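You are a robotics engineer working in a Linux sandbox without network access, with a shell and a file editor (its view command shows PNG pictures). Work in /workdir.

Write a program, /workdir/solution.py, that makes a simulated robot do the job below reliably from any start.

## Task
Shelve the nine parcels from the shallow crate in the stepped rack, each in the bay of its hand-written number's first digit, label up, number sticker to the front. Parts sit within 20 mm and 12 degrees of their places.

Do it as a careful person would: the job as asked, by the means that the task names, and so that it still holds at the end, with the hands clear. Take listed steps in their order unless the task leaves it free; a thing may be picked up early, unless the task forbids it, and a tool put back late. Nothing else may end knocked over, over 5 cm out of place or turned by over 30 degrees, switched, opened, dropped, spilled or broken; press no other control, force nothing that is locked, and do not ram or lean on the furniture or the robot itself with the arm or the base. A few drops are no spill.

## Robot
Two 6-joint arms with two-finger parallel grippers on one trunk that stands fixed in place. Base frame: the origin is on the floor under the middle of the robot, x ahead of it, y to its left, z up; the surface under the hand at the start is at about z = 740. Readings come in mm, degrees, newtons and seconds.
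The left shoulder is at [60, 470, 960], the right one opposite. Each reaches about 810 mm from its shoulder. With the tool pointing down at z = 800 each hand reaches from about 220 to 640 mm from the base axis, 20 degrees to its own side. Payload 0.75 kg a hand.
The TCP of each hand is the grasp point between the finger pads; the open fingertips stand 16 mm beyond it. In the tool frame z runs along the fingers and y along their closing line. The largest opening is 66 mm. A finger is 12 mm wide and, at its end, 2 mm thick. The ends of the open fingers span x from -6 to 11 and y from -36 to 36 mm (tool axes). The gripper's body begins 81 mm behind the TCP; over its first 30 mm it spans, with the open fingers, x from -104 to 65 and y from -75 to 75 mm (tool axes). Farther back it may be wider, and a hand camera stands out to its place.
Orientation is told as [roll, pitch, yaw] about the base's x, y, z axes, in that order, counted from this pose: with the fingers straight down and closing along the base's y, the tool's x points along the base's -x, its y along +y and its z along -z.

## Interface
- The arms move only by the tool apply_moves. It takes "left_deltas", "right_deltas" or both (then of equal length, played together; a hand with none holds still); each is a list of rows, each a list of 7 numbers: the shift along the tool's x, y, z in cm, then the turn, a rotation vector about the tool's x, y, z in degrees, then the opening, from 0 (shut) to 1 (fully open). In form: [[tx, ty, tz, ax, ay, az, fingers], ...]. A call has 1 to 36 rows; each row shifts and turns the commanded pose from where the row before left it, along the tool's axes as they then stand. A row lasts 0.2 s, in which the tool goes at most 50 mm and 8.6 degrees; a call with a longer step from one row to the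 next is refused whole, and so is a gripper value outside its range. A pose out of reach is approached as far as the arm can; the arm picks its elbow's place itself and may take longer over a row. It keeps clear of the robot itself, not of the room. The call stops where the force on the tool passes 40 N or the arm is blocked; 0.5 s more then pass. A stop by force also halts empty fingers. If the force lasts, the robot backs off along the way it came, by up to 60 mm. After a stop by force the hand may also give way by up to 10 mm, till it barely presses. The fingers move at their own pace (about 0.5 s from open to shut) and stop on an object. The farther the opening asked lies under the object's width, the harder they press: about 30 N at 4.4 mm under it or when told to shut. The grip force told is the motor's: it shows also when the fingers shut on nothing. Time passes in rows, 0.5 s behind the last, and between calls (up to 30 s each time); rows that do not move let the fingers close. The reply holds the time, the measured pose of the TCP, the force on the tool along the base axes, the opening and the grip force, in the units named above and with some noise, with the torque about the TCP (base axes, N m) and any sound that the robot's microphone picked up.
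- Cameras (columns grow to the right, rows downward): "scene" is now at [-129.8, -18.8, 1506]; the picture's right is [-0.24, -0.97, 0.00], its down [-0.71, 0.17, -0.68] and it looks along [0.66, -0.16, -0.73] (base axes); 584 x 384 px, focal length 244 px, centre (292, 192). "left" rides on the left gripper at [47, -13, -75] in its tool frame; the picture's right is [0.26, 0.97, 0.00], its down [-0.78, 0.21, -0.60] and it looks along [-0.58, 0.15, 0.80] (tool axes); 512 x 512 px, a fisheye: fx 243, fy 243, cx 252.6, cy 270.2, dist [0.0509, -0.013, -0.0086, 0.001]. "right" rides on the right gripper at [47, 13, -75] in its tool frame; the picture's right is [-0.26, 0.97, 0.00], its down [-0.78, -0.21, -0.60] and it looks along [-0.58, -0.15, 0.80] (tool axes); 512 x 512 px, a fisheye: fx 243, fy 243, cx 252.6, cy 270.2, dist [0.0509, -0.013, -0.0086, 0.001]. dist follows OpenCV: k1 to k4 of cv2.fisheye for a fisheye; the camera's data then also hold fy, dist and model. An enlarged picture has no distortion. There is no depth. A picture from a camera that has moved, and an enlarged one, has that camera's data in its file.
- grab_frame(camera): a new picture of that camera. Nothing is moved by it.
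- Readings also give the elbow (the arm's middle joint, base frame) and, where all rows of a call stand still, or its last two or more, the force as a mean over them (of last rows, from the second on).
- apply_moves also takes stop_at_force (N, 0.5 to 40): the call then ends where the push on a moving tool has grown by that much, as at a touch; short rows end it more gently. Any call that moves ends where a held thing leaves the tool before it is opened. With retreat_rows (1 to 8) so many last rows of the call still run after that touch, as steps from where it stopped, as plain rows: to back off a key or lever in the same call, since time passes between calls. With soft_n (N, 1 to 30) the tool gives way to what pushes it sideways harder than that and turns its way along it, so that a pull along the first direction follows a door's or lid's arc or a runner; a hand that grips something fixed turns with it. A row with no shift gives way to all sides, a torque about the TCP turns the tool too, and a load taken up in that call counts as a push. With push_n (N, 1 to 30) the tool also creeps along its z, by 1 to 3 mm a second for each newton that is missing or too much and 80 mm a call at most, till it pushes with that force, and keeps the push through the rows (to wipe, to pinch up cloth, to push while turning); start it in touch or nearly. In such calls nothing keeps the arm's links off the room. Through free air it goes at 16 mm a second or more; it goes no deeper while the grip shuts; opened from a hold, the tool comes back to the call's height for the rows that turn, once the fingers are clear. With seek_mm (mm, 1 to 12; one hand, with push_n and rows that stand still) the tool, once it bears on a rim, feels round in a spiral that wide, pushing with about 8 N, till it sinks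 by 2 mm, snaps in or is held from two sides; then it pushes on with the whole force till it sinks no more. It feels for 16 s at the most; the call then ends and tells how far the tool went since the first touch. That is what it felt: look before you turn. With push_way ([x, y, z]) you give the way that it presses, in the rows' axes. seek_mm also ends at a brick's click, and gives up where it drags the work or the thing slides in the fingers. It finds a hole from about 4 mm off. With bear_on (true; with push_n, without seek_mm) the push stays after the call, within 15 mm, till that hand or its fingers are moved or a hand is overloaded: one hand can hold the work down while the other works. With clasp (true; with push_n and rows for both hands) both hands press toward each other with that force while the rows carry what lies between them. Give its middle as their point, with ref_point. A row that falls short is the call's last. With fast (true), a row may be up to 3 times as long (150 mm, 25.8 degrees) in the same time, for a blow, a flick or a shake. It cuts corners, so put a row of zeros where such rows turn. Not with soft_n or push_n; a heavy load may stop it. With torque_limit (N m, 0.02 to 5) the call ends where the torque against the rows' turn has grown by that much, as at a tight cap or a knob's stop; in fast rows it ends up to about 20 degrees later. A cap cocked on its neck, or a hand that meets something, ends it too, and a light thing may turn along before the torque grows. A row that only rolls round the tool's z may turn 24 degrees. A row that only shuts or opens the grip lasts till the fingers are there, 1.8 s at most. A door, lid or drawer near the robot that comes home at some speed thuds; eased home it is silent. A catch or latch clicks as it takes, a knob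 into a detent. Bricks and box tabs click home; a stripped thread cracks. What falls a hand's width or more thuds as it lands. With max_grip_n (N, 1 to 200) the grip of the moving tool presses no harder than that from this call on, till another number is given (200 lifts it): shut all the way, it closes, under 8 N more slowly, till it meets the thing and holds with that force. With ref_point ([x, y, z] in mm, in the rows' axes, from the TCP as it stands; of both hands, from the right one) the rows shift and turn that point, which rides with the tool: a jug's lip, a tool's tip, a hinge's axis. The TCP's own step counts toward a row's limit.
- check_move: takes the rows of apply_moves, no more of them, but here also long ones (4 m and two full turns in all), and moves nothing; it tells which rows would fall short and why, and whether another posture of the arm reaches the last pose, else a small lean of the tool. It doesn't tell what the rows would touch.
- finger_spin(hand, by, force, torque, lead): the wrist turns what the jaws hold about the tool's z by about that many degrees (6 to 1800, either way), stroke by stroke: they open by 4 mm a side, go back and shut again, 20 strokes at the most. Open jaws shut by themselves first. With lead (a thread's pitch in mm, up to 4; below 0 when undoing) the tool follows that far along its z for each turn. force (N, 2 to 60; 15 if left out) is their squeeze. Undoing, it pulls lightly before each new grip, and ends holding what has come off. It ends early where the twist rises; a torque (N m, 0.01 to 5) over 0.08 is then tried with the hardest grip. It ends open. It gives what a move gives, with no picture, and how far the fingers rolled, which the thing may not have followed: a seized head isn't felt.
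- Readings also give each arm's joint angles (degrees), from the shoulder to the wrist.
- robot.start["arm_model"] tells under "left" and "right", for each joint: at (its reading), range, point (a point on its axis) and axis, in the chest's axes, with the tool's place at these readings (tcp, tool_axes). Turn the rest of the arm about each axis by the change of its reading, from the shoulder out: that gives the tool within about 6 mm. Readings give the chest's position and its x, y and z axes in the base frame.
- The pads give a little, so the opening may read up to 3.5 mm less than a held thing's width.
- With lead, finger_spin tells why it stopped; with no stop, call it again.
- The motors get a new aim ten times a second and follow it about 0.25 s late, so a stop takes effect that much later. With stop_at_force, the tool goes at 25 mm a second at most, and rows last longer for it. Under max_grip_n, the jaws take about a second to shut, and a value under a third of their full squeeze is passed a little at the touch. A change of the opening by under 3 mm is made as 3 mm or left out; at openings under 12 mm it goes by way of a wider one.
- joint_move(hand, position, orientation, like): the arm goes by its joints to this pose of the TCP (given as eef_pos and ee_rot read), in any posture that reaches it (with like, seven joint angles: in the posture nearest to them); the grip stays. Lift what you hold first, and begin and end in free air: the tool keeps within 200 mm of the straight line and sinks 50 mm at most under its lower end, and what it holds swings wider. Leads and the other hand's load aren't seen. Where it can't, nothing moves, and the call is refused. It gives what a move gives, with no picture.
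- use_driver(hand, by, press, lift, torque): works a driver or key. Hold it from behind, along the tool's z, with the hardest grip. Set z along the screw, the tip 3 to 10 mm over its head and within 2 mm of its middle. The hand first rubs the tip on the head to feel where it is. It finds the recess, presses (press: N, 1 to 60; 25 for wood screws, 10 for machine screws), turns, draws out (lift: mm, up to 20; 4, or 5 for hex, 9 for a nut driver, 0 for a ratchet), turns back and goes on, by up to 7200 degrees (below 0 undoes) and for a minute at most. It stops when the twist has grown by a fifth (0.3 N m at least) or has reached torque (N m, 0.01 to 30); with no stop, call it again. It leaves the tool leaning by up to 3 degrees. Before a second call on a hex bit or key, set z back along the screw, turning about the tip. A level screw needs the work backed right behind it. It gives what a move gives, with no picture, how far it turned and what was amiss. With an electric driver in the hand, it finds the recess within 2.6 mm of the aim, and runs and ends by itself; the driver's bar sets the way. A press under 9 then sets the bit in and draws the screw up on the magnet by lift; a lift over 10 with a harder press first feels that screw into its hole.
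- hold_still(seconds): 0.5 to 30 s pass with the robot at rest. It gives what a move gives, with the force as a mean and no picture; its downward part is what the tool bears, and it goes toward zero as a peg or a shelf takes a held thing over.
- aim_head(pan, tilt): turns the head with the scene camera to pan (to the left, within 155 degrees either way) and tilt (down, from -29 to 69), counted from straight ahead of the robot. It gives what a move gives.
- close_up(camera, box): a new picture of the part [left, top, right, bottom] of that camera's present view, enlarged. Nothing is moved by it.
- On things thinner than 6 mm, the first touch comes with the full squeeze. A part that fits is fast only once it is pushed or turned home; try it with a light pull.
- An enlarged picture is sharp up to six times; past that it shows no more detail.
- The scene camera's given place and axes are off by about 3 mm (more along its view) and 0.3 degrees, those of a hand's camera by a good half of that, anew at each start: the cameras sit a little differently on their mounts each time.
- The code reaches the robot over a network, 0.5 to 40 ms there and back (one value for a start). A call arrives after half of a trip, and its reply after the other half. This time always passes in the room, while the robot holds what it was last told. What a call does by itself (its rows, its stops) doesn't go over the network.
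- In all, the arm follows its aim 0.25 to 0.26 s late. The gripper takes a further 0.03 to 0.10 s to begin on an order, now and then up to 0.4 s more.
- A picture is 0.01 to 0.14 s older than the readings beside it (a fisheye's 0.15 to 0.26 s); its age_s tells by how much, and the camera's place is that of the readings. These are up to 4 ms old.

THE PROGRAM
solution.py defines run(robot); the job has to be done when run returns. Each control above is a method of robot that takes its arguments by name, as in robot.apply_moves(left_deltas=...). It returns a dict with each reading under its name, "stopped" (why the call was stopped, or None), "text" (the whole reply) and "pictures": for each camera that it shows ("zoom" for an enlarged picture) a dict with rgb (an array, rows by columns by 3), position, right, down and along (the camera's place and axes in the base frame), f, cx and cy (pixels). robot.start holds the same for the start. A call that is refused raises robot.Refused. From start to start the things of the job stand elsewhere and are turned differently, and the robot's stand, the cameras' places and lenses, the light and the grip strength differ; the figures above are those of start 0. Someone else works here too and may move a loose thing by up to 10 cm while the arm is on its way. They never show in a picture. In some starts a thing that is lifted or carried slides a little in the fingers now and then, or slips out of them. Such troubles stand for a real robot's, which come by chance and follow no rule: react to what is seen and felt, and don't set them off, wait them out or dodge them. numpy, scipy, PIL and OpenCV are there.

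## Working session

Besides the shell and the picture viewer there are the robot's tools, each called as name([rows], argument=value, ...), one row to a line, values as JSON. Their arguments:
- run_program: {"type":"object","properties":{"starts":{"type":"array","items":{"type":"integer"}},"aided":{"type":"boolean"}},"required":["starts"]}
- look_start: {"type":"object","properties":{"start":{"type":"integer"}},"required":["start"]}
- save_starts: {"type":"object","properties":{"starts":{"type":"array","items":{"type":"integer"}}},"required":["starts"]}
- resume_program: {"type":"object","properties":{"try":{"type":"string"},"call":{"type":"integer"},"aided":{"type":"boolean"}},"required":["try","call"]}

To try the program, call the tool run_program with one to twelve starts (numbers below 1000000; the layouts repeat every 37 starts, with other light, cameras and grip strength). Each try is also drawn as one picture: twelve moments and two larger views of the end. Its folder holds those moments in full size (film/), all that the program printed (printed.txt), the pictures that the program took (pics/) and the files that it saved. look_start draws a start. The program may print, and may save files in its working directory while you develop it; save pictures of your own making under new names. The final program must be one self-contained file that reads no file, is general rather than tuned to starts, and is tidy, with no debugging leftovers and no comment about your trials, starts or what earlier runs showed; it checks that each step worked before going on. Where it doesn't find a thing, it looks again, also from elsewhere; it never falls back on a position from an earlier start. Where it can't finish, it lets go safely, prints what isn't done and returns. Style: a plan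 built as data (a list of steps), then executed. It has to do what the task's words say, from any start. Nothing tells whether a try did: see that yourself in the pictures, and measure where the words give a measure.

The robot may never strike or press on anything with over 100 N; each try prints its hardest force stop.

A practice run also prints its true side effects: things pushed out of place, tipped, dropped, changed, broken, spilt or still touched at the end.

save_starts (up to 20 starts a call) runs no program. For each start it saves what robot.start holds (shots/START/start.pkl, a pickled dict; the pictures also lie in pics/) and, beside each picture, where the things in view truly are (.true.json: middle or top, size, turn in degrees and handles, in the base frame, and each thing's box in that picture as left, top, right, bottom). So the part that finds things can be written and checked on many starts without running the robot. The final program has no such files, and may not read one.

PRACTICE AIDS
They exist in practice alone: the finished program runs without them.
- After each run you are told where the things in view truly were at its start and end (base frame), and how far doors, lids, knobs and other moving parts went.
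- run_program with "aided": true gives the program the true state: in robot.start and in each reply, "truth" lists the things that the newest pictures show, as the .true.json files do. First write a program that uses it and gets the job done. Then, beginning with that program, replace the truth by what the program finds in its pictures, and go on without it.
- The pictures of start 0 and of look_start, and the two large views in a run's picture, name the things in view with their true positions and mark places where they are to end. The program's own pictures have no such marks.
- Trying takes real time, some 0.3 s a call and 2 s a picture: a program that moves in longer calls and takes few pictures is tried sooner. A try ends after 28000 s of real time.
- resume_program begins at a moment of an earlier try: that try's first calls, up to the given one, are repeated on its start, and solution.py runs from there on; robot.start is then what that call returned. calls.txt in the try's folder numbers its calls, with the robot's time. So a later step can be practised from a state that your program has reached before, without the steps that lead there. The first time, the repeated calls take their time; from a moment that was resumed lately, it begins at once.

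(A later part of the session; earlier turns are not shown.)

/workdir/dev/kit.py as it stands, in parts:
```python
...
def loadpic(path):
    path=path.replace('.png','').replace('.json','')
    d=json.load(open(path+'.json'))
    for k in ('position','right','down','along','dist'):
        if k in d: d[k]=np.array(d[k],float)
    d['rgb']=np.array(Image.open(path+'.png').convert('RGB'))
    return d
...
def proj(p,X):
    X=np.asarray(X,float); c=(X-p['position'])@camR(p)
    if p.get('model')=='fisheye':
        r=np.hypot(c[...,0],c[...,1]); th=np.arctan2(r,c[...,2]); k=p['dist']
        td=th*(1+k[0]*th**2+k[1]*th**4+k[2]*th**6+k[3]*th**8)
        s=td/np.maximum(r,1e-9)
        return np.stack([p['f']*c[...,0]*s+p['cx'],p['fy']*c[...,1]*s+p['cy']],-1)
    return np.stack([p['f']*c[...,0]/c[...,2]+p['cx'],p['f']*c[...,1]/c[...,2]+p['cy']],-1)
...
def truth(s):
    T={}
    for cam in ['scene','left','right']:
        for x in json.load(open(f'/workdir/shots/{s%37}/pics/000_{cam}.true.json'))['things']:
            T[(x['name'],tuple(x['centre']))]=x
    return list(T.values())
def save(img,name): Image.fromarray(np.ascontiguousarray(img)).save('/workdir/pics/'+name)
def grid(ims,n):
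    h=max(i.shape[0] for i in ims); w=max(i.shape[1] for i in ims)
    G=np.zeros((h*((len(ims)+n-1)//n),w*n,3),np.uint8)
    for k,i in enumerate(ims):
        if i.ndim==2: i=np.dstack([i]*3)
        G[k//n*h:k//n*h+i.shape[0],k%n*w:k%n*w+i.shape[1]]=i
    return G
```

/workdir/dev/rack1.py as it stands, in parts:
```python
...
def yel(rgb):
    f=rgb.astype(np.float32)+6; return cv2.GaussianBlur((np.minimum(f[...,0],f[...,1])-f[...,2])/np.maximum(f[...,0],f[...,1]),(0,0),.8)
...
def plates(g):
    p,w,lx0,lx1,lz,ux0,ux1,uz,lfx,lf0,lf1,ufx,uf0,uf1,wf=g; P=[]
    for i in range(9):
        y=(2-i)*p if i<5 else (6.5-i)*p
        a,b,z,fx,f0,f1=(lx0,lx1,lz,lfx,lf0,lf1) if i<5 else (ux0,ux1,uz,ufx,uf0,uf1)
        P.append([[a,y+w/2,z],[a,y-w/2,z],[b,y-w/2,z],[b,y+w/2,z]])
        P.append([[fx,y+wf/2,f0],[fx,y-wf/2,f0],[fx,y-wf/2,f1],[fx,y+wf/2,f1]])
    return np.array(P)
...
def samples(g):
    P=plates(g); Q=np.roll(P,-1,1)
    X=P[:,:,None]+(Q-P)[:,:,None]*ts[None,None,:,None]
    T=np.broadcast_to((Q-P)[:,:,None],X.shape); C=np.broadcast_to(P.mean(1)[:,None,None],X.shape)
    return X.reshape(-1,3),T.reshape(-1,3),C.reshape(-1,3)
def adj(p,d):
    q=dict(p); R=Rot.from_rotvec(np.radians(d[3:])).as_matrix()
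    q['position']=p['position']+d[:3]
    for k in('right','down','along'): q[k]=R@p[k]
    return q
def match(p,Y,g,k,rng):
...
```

```bash
cd /workdir/dev; cat > cal.py <<'EOF'
from rack1 import *
from mv2 import rpy2R
g=np.array([76,50,-118.8,-88.8,780.5,18.6,48.6,846.5,-134.3,753.4,783.4,3.7,818.3,848.3,50.])
def pose(p,tcp,d):
    R=Rot.from_rotvec(np.radians(d[3:])).as_matrix()
    return adj(p,np.r_[R@(p['position']-tcp)+tcp-p['position']+d[:3],d[3:]])
def locate(p,tcp,k,d0=None):
    Y=yel(p['rgb']); Y[p['rgb'].max(2)<25]=0
    P=plates(g)+k; C=P.mean(1,keepdims=True)
    if d0 is None:
        mid=(P+np.roll(P,1,1))/2
        I=np.concatenate([C+(P-C)*.7,C+(mid-C)*.75],1).reshape(-1,3); O=(C+(mid-C)*1.3).reshape(-1,3)
        Yb=cv2.GaussianBlur(np.clip((Y-.3)/.3,0,1),(0,0),2.5); best=(-1e9,None); a=np.arange(-7.5,7.6,1.5)
        for r in np.stack(np.meshgrid(a,a,a),-1).reshape(-1,3):
            q=pose(p,tcp,np.r_[0,0,0,r]); u=proj(q,np.r_[I,O]); v=map_coordinates(Yb,[u[:,1]-.5,u[:,0]-.5],order=0)
            s=v[:len(I)].mean()-v[len(I):].mean()
            if s>best[0]: best=(s,r)
        d0=np.r_[0,0,0,best[1]]
    d=d0.copy(); X=samples(g)[0]+k
    for rng in (9,7,5,3,3):
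        idx,u,n=match(pose(p,tcp,d),Y,g,k,rng)
        def res(x):
            e=((proj(pose(p,tcp,x),X[idx])-u)*n).sum(1); c=rng/6
            return np.r_[np.sign(e)*np.sqrt(np.log1p((e/c)**2))*c,(x-d0)/[8,8,8,3,3,3]]
        r=least_squares(res,d); d=r.x
    e=((proj(pose(p,tcp,d),X[idx])-u)*n).sum(1)
    return d,len(idx),np.median(abs(e))
if __name__=='__main__':
  np.set_printoptions(suppress=True,linewidth=200)
  for s in (1,7,12):
    LOG,T,am=pickle.load(open(f'../runs/008_start{s}/log.pkl','rb'))
    k=np.array([t for t in T if 'rack' in t['name']][0]['centre']); k[2]=0
    out=[]; d0=None
    for l in LOG:
        if l['tag'] not in('rack','small'): continue
        tcp=np.array(l['r']['right_eef_pos']); 
        d,n,e=locate(l['pic'],tcp,k,None if len(out)<3 else np.median([o[0] for o in out],0))
        out.append((d,n,e,l['r'],l['tag']))
    pickle.dump((out,am),open(f'cal{s}.pkl','wb'))
    D=np.array([o[0] for o in out]); print(s,'mean',D.mean(0).round(1),'sd',D.std(0).round(2),'n',min(o[1] for o in out),'e',np.round(max(o[2] for o in out),2))
    if s==7:
        for o in out[:22]: print(o[4],o[0].round(1),o[1],round(o[2],2),o[3]['right_eef_pos'],o[3]['right_joint angles'])
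EOF
time python3 cal.py
```

```text
1 mean [-3.7  0.   1.4  1.8 -1.6 -3.3] sd [1.45 2.39 0.72 0.6  0.42 0.27] n 127 e 0.47
7 mean [ 4.7  9.   1.7 -4.7 -3.9  2.1] sd [2.51 4.85 2.76 0.89 1.56 0.58] n 12 e 0.48
rack [ 3.4  6.4 -0.7 -3.9 -5.7  2.3] 154 0.4 [361.2, -155.9, 942.8] [48.4, 12.6, 0.0, 96.8, -5.3, 62.6, 28.1]
small [ 3.8  6.6 -1.3 -4.  -5.7  2.2] 145 0.4 [363.3, -145.0, 941.8] [48.9, 14.1, 0.0, 94.9, -4.7, 62.6, 28.2]
small [ 4.   6.8 -1.1 -4.  -5.4  2.3] 152 0.38 [363.7, -154.1, 935.2] [48.0, 13.7, 0.0, 96.7, -4.5, 61.6, 27.0]
small [ 4.   7.  -1.7 -4.3 -5.4  2.2] 146 0.38 [368.3, -154.4, 941.3] [47.3, 13.7, 0.0, 95.5, -4.1, 62.5, 26.5]
small [ 4.6  6.9 -1.3 -4.  -5.4  2.2] 155 0.44 [358.5, -150.8, 942.3] [48.9, 12.8, 0.0, 96.8, -4.7, 62.0, 28.4]
rack [ 5.7  4.4 -2.2 -4.6 -5.6  1.8] 178 0.35 [347.6, -193.6, 959.3] [44.1, 10.0, 0.0, 96.7, -0.6, 73.1, 41.4]
rack [ 4.1  3.5  1.6 -5.1 -4.   2. ] 213 0.34 [394.1, -291.5, 960.9] [29.2, 1.0, 0.0, 108.7, -2.3, 61.3, 16.5]
rack [ 4.3 13.9  3.  -5.5 -2.4  2.4] 90 0.29 [357.8, -428.7, 963.3] [9.6, -12.5, 0.0, 122.9, -3.0, 62.1, 25.1]
rack [-1.   4.1 -0.2 -5.  -2.7  2.9] 160 0.34 [391.5, -380.4, 969.2] [11.8, -16.0, 0.0, 129.6, 9.1, 38.8, -18.0]
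rack [ 6.9 13.3  6.8 -3.8 -4.6  3.5] 162 0.34 [388.7, -295.3, 953.0] [41.0, -3.1, 0.0, 120.1, -32.6, 51.1, 76.6]
rack [ 4.1 13.8 -2.9 -4.5 -4.7  2.6] 18 0.39 [364.2, -431.2, 976.0] [5.3, -18.3, 0.0, 127.3, 3.7, 53.5, -10.5]
small [ 3.   5.7  2.8 -4.1 -4.1  2.2] 16 0.33 [362.7, -428.9, 979.6] [6.1, -19.1, 0.0, 127.3, 3.1, 53.7, -9.3]
small [ 1.4  8.1  1.2 -5.2 -1.4  2. ] 91 0.29 [364.0, -442.5, 981.2] [2.8, -19.3, 0.0, 127.2, 4.6, 53.9, -13.4]
small [ 0.5  9.4  1.7 -5.2 -1.9  2.1] 88 0.28 [367.4, -436.8, 980.8] [4.4, -18.5, 0.0, 126.5, 3.3, 53.8, -10.6]
small [-0.3  1.2  1.5 -6.  -2.2  1.9] 183 0.39 [361.6, -436.6, 980.8] [4.5, -19.7, 0.0, 127.6, 3.4, 53.8, -10.8]
rack [ 2.  12.1  2.4 -6.2 -1.6  1.9] 94 0.23 [410.7, -458.1, 972.8] [1.9, -0.6, 0.0, 107.7, 0.1, 70.8, 3.2]
rack [ 3.9 12.2  6.7 -3.  -5.8  2.6] 165 0.36 [381.8, -189.3, 974.5] [51.5, 7.8, 0.0, 100.4, -25.6, 63.3, 73.5]
rack [ 7.5 10.5  6.5 -4.2 -5.3  2.2] 194 0.4 [364.7, -298.1, 989.3] [41.1, -8.4, 0.0, 116.7, -24.2, 60.7, 68.5]
rack [ 4.7  4.3  0.3 -4.6 -5.   2.1] 201 0.33 [382.6, -210.2, 947.2] [40.1, 10.2, 0.0, 99.0, -2.8, 65.3, 26.2]
rack [ 5.7  7.9 -0.4 -3.4 -5.8  1.8] 214 0.37 [310.3, -180.7, 995.4] [53.1, -1.4, 0.0, 105.3, -8.3, 65.3, 37.1]
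rack [ 1.3 14.3  1.2 -5.8 -2.8  1.6] 26 0.26 [331.4, -472.9, 983.7] [-6.9, -30.0, 0.0, 136.5, 11.1, 49.9, -23.2]
small [ 5.2 15.1  0.3 -5.4 -2.7  1.7] 25 0.17 [331.3, -466.5, 982.0] [-3.9, -30.2, 0.0, 137.0, 8.4, 49.0, -18.7]
12 mean [-2.7 -2.   0.9  4.   0.5 -2.4] sd [6.18 1.89 3.17 0.42 1.79 0.37] n 36 e 0.69
real	0m14.737s
user	0m13.173s
sys	0m0.435s
```

```bash
cd /workdir/dev; cat > cal2.py <<'EOF'
from cal import *
def fk(m,q):
    R=np.eye(3); t=np.zeros(3); J=[]
    for i in (0,1,3,4,5,6):
        ax=np.array(m['axis'][i]); pt=np.array(m['point'][i])+[0,0,960]
        J.append((R@ax,R@pt+t))
        Ri=Rot.from_rotvec(ax*np.radians(q[i]-m['at'][i])).as_matrix(); t=R@(pt-Ri@pt)+t; R=R@Ri
    p=R@(np.array(m['tcp'])+[0,0,960])+t
    Jac=np.array([np.r_[np.cross(a,p-c)*np.pi/180,a] for a,c in J]).T
    return p,R@np.array(m['tool_axes']).T,Jac,J
if __name__=='__main__':
  np.set_printoptions(suppress=True,linewidth=200)
  for s in (1,7,12):
    LOG,T,am=pickle.load(open(f'../runs/008_start{s}/log.pkl','rb'))
    k=np.array([t for t in T if 'rack' in t['name']][0]['centre']); k[2]=0
    out=[]; dq=None; prev=None
    for l in LOG:
        if l['tag'] not in('rack','small'): continue
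        tcp=np.array(l['r']['right_eef_pos']); q=np.array(l['r']['right_joint angles']); p,R,Jac,J=fk(am['right'],q)
        c=[locate(l['pic'],tcp,k)]
        if out:
            W=np.array([1,1,1,3,3,3.]); dq=np.linalg.lstsq(np.concatenate([o[4]*W[:,None] for o in out]),np.concatenate([o[0]*W for o in out]),rcond=None)[0]
            c.append(locate(l['pic'],tcp,k,Jac@dq))
        d,n,e=max(c,key=lambda c:c[1])
        out.append((d,n,e,l['r'],Jac,l['tag'],J))
    pickle.dump((out,am),open(f'cal{s}.pkl','wb'))
    A=np.concatenate([o[4]*W[:,None] for o in out]); b=np.concatenate([o[0]*W for o in out]); dq=np.linalg.lstsq(A,b,rcond=None)[0]
    print(s,'dq',dq.round(2),'res sd',((b-A@dq).reshape(-1,6)/W).std(0).round(2),'max',abs((b-A@dq).reshape(-1,6)/W).max(0).round(1),'min n',min(o[1] for o in out))
    if s==7:
        prev=None
        for o in out[:24]:
            q=np.array(o[3]['right_joint angles'])[[0,1,3,4,5,6]]
            print(o[5],np.linalg.solve(o[4],o[0]).round(1),o[1],q,'' if prev is None else (q-prev).round(1)); prev=q
EOF
time python3 cal2.py
```

```text
1 dq [-0.09 -1.61  1.65  0.54 -1.96  3.22] res sd [1.3  2.68 1.16 0.3  0.32 0.19] max [4.  5.3 2.8 0.6 0.9 0.5] min n 127
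7 dq [ 3.51  0.15 -0.06 -7.23 -1.03  3.69] res sd [2.28 1.21 1.87 0.46 0.52 0.15] max [4.2 3.2 3.6 1.4 1.4 0.6] min n 122
rack [ 3.4  0.8 -0.5 -7.9 -0.9  3.9] 154 [48.4 12.6 96.8 -5.3 62.6 28.1] 
small [ 3.3  1.  -0.7 -7.9 -0.7  3.8] 145 [48.9 14.1 94.9 -4.7 62.6 28.2] [ 0.5  1.5 -1.9  0.6  0.   0.1]
small [ 3.3  1.1 -0.9 -7.8 -0.5  3.8] 152 [48.  13.7 96.7 -4.5 61.6 27. ] [-0.9 -0.4  1.8  0.2 -1.  -1.2]
small [ 3.4  1.1 -0.9 -7.9 -0.6  3.9] 146 [47.3 13.7 95.5 -4.1 62.5 26.5] [-0.7  0.  -1.2  0.4  0.9 -0.5]
small [ 3.3  1.1 -0.9 -7.7 -0.6  3.7] 155 [48.9 12.8 96.8 -4.7 62.  28.4] [ 1.6 -0.9  1.3 -0.6 -0.5  1.9]
rack [ 3.5  0.7 -0.6 -7.6 -1.1  3.8] 179 [44.1 10.  96.7 -0.6 73.1 41.4] [-4.8 -2.8 -0.1  4.1 11.1 13. ]
rack [ 3.7  0.2 -0.3 -7.6 -0.8  4.3] 213 [ 29.2   1.  108.7  -2.3  61.3  16.5] [-14.9  -9.   12.   -1.7 -11.8 -24.9]
rack [ 3.9 -0.5  0.2 -7.1 -1.1  4.1] 175 [  9.6 -12.5 122.9  -3.   62.1  25.1] [-19.6 -13.5  14.2  -0.7   0.8   8.6]
rack [ 3.7 -0.7  0.8 -7.9 -2.1  4.1] 160 [ 11.8 -16.  129.6   9.1  38.8 -18. ] [  2.2  -3.5   6.7  12.1 -23.3 -43.1]
rack [ 3.7  1.2 -0.8 -7.7  0.3  4. ] 163 [ 41.   -3.1 120.1 -32.6  51.1  76.6] [ 29.2  12.9  -9.5 -41.7  12.3  94.6]
rack [ 4.5 -1.2  0.9 -8.2 -1.8  5.3] 182 [  5.3 -18.3 127.3   3.7  53.5 -10.5] [-35.7 -15.2   7.2  36.3   2.4 -87.1]
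small [ 4.4 -0.9  0.6 -8.1 -1.5  5.1] 187 [  6.1 -19.1 127.3   3.1  53.7  -9.3] [ 0.8 -0.8  0.  -0.6  0.2  1.2]
small [ 4.4 -1.3  0.9 -8.  -1.7  5.2] 188 [  2.8 -19.3 127.2   4.6  53.9 -13.4] [-3.3 -0.2 -0.1  1.5  0.2 -4.1]
small [ 4.5 -1.4  1.  -8.1 -1.7  5.2] 191 [  4.4 -18.5 126.5   3.3  53.8 -10.6] [ 1.6  0.8 -0.7 -1.3 -0.1  2.8]
small [ 4.6 -1.2  0.8 -8.2 -1.7  5.5] 183 [  4.5 -19.7 127.6   3.4  53.8 -10.8] [ 0.1 -1.2  1.1  0.1  0.  -0.2]
rack [ 3.3 -0.9  0.6 -6.6 -1.2  3.3] 171 [  1.9  -0.6 107.7   0.1  70.8   3.2] [ -2.6  19.1 -19.9  -3.3  17.   14. ]
rack [ 3.5  0.9 -0.6 -7.5 -0.2  3.6] 166 [ 51.5   7.8 100.4 -25.6  63.3  73.5] [ 49.6   8.4  -7.3 -25.7  -7.5  70.3]
rack [ 4.2  1.1 -0.7 -8.1  0.   4.9] 194 [ 41.1  -8.4 116.7 -24.2  60.7  68.5] [-10.4 -16.2  16.3   1.4  -2.6  -5. ]
rack [ 3.3  0.5 -0.5 -7.5 -0.8  3.7] 201 [40.1 10.2 99.  -2.8 65.3 26.2] [ -1.   18.6 -17.7  21.4   4.6 -42.3]
rack [ 3.6  1.3 -0.8 -7.7 -0.8  3.9] 214 [ 53.1  -1.4 105.3  -8.3  65.3  37.1] [ 13.  -11.6   6.3  -5.5   0.   10.9]
rack [ 4.5 -1.6  1.1 -7.9 -2.   5.1] 178 [ -6.9 -30.  136.5  11.1  49.9 -23.2] [-60.  -28.6  31.2  19.4 -15.4 -60.3]
small [ 4.5 -1.4  1.  -7.9 -2.   5.2] 185 [ -3.9 -30.2 137.    8.4  49.  -18.7] [ 3.  -0.2  0.5 -2.7 -0.9  4.5]
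small [ 4.6 -1.9  1.3 -8.  -2.1  5.3] 170 [ -7.5 -30.1 136.9  10.1  49.4 -23.9] [-3.6  0.1 -0.1  1.7  0.4 -5.2]
small [ 4.2 -1.4  1.  -7.7 -1.8  4.8] 171 [ -5.5 -28.1 136.1   8.8  49.  -20.6] [ 2.   2.  -0.8 -1.3 -0.4  3.3]
12 dq [-2.25 -0.58  0.6   4.72 -1.02 -1.31] res sd [1.54 0.99 0.54 0.32 0.27 0.17] max [4.5 2.5 1.3 0.7 0.8 0.6] min n 134
real	0m46.347s
user	0m43.207s
sys	0m0.560s
```

```bash
cd /workdir/dev; cat > cal3.py <<'EOF'
from cal2 import *
np.set_printoptions(suppress=True,linewidth=200)
W=np.array([1,1,1,3,3,3.])
def feats(o,am,prev):
    q=np.array(o[3]['right_joint angles']); p,R,Jac,J=fk(am['right'],q)
    F={'off':Jac,'base':np.eye(6)[:,:3],'tool':np.r_[R,np.zeros((3,3))]}
    el=J[2][1]; wr=J[4][1]; ms=[(el,1.0,1),(wr,0.8,2),(p-120*R[:,2],0.7,4)]
    tau=np.array([sum(m*np.cross(x-J[j][1],[0,0,-1])@J[j][0] for x,m,l in ms if l>=j) for j in range(6)])/300
    F['sag']=(Jac*tau)[:,1:5]
    F['tilt']=np.array([np.r_[np.cross(a,p-J[1][1])*np.pi/180,a] for a in np.eye(3)[:2]]).T
    qq=q[[0,1,3,4,5,6]]
    F['gain']=Jac*(qq-[20,0,110,0,60,20])/50
    F['back']=Jac*(np.clip((qq-prev)/1.,-1,1) if prev is not None else 0)
    F['len']=np.array([np.r_[v/np.linalg.norm(v),0,0,0] for v in (el-J[1][1],wr-el)]).T
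    return F,qq
for s in (1,7,12):
    out,am=pickle.load(open(f'cal{s}.pkl','rb')); FF=[]; prev=None
    for o in out: F,prev=feats(o,am,prev); FF.append(F)
    b=np.concatenate([o[0]*W for o in out])
    for ks in (['off','base'],['off','tool'],['off','sag'],['off','gain'],['off','back'],['off','base','tool'],['off','base','tool','sag'],['off','base','tool','back'],['off','base','tool','gain'],['off','base','tool','sag','back','gain','tilt','len']):
        A=np.concatenate([np.concatenate([F[k] for k in ks],1)*W[:,None] for F in FF]); x=np.linalg.solve(A.T@A+.01*np.eye(A.shape[1]),A.T@b)
        print(s,ks,((b-A@x).reshape(-1,6)/W).std(0).round(2),x.round(1) if len(ks) in(3,4) else '')
EOF
python3 cal3.py
```

```text
1 ['off', 'base'] [1.05 0.69 0.69 0.29 0.32 0.13] 
1 ['off', 'tool'] [1.13 1.54 0.86 0.28 0.32 0.16] 
1 ['off', 'sag'] [1.25 2.14 0.58 0.48 0.38 0.13] 
1 ['off', 'gain'] [1.1  0.78 0.59 0.31 0.34 0.37] 
1 ['off', 'back'] [1.27 2.58 1.13 0.31 0.32 0.2 ] 
1 ['off', 'base', 'tool'] [1.   0.49 0.56 0.29 0.32 0.14] [-0.3 -0.4 -0.6  0.7 -0.8  2.9 -6.5 -2.2 -5.6  2.1  0.7 -1. ]
1 ['off', 'base', 'tool', 'sag'] [1.01 0.48 0.57 0.28 0.31 0.13] [-0.3 -0.2 -0.9  0.7 -0.8  2.9 -6.8 -2.2 -6.1  2.2  0.7 -1.7 -0.1  0.2 -3.2 -1.2]
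1 ['off', 'base', 'tool', 'back'] [0.99 0.46 0.55 0.29 0.31 0.14] [-0.3 -0.4 -0.6  0.7 -0.8  2.9 -6.5 -2.1 -5.7  2.1  0.8 -1.1  0.  -0.  -0.  -0.  -0.  -0. ]
1 ['off', 'base', 'tool', 'gain'] [0.99 0.48 0.55 0.28 0.31 0.13] [-0.3 -0.4 -0.9  0.7 -0.5  2.8 -6.7 -2.2 -7.1  2.3  0.7 -1.   0.  -0.   0.   0.1  0.  -0.2]
1 ['off', 'base', 'tool', 'sag', 'back', 'gain', 'tilt', 'len'] [0.96 0.46 0.4  0.17 0.29 0.14] 
7 ['off', 'base'] [0.99 1.   1.77 0.39 0.39 0.12] 
7 ['off', 'tool'] [1.55 0.99 1.74 0.4  0.42 0.15] 
7 ['off', 'sag'] [1.99 1.21 1.74 0.41 0.5  0.16] 
7 ['off', 'gain'] [1.16 1.36 1.78 0.48 0.41 0.22] 
7 ['off', 'back'] [2.23 1.21 1.85 0.46 0.51 0.15] 
7 ['off', 'base', 'tool'] [0.86 1.03 1.74 0.38 0.39 0.12] [ 2.   0.2 -0.1 -6.9 -1.1  2.1 -3.   6.6 -1.7  0.3  1.4 -1.9]
7 ['off', 'base', 'tool', 'sag'] [0.77 0.86 1.49 0.31 0.36 0.12] [ 2.2 -0.9 -2.1 -6.9 -0.4  2.3 -0.2  6.8 -7.7  1.   1.3 -5.7  0.4  1.4 -4.4 -8. ]
7 ['off', 'base', 'tool', 'back'] [0.88 0.98 1.73 0.38 0.37 0.12] [ 2.   0.2 -0.2 -6.9 -1.   2.1 -3.1  6.7 -2.4  0.3  1.4 -2.1 -0.   0.  -0.1 -0.  -0.  -0.1]
7 ['off', 'base', 'tool', 'gain'] [0.71 0.86 1.51 0.31 0.35 0.13] [  2.   -0.7  -0.2  -7.   -0.    2.1   0.8   8.6 -10.9   0.9   1.   -5.2   0.3   0.8  -0.6   0.1  -0.3  -0.2]
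7 ['off', 'base', 'tool', 'sag', 'back', 'gain', 'tilt', 'len'] [0.7  0.51 0.36 0.16 0.23 0.14] 
12 ['off', 'base'] [0.74 0.45 0.54 0.26 0.3  0.1 ] 
12 ['off', 'tool'] [1.27 0.83 0.54 0.28 0.29 0.12] 
12 ['off', 'sag'] [1.46 0.96 0.58 0.33 0.28 0.17] 
12 ['off', 'gain'] [1.02 0.64 0.64 0.31 0.28 0.22] 
12 ['off', 'back'] [1.46 0.93 0.53 0.32 0.28 0.18] 
12 ['off', 'base', 'tool'] [0.74 0.45 0.54 0.26 0.3  0.1 ] [-1.6 -0.4 -0.7  4.6  0.1 -0.7 -2.  -5.  -6.1 -0.1  0.3 -0.7]
12 ['off', 'base', 'tool', 'sag'] [0.74 0.42 0.48 0.25 0.3  0.1 ] [-1.7  0.  -0.7  4.6  0.2 -0.7 -2.5 -5.  -7.6 -0.4  0.4 -2.5 -0.1 -0.1 -3.6 -3.5]
12 ['off', 'base', 'tool', 'back'] [0.72 0.44 0.52 0.26 0.3  0.1 ] [-1.6 -0.4 -0.7  4.6  0.1 -0.7 -1.9 -5.  -6.4 -0.1  0.4 -0.8  0.  -0.  -0.  -0.   0.  -0. ]
12 ['off', 'base', 'tool', 'gain'] [0.73 0.41 0.47 0.24 0.3  0.11] [-1.6 -0.4 -0.7  4.6  0.1 -0.7 -1.9 -5.1 -6.6 -0.2  0.4 -1.3  0.1  0.   0.2  0.3  0.5 -0. ]
12 ['off', 'base', 'tool', 'sag', 'back', 'gain', 'tilt', 'len'] [0.72 0.39 0.36 0.13 0.28 0.1 ] 
```

```bash
cd /workdir/dev; cat > lab0.py <<'EOF'
from kit import *
def ortho(p,c,yaw,w,l,res):
    a=np.radians(yaw); f=np.array([np.cos(a),np.sin(a),0]); r=np.array([np.sin(a),-np.cos(a),0])
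    u=(np.arange(int(w/res))+.5)*res-w/2; v=l/2-(np.arange(int(l/res))+.5)*res
    X=c+u[None,:,None]*r+v[:,None,None]*f; uv=(proj(p,X)-.5).astype(np.float32)
    return cv2.remap(p['rgb'],uv[...,0],uv[...,1],cv2.INTER_CUBIC)
if __name__=='__main__':
    LOG,T,am=pickle.load(open(f'../runs/008_start7/log.pkl','rb'))
    save(grid([cv2.resize(l['pic']['rgb'][30:400,60:430],None,fx=1,fy=1) for l in LOG if l['tag'][0]=='parcel'][:8],4),'m2.png')
    ims=[]
    P=[loadpic(f) for f in sorted(glob.glob(f'../runs/007_start5/pics/*_zoom.png'))[1:3]]
    for t in truth(5):
        if t['name']!='small parcel': continue
        c=np.array(t['centre']); c[2]=t['foot_top_z'][1]
        p=min(P,key=lambda p:abs(proj(p,c)-[292,192]).max())
        im=ortho(p,c,t['yaw']+90,66,130,1/3)
        w,l,h=t['size']; cv2.rectangle(im,(int(99-1.5*w),int(195-1.5*l)),(int(99+1.5*w),int(195+1.5*l)),(0,255,0),1); ims.append(im); print(t['size'],end='')
    save(grid(ims,9),'m1.png')
EOF
python3 lab0.py
```

```text
[54.0, 111.0, 61.0][49.0, 103.0, 77.0][55.0, 99.0, 57.0][51.0, 113.0, 69.0][47.0, 107.0, 65.0][53.0, 105.0, 81.0][55.0, 114.0, 73.0][49.0, 97.0, 59.0][52.0, 109.0, 55.0]
```

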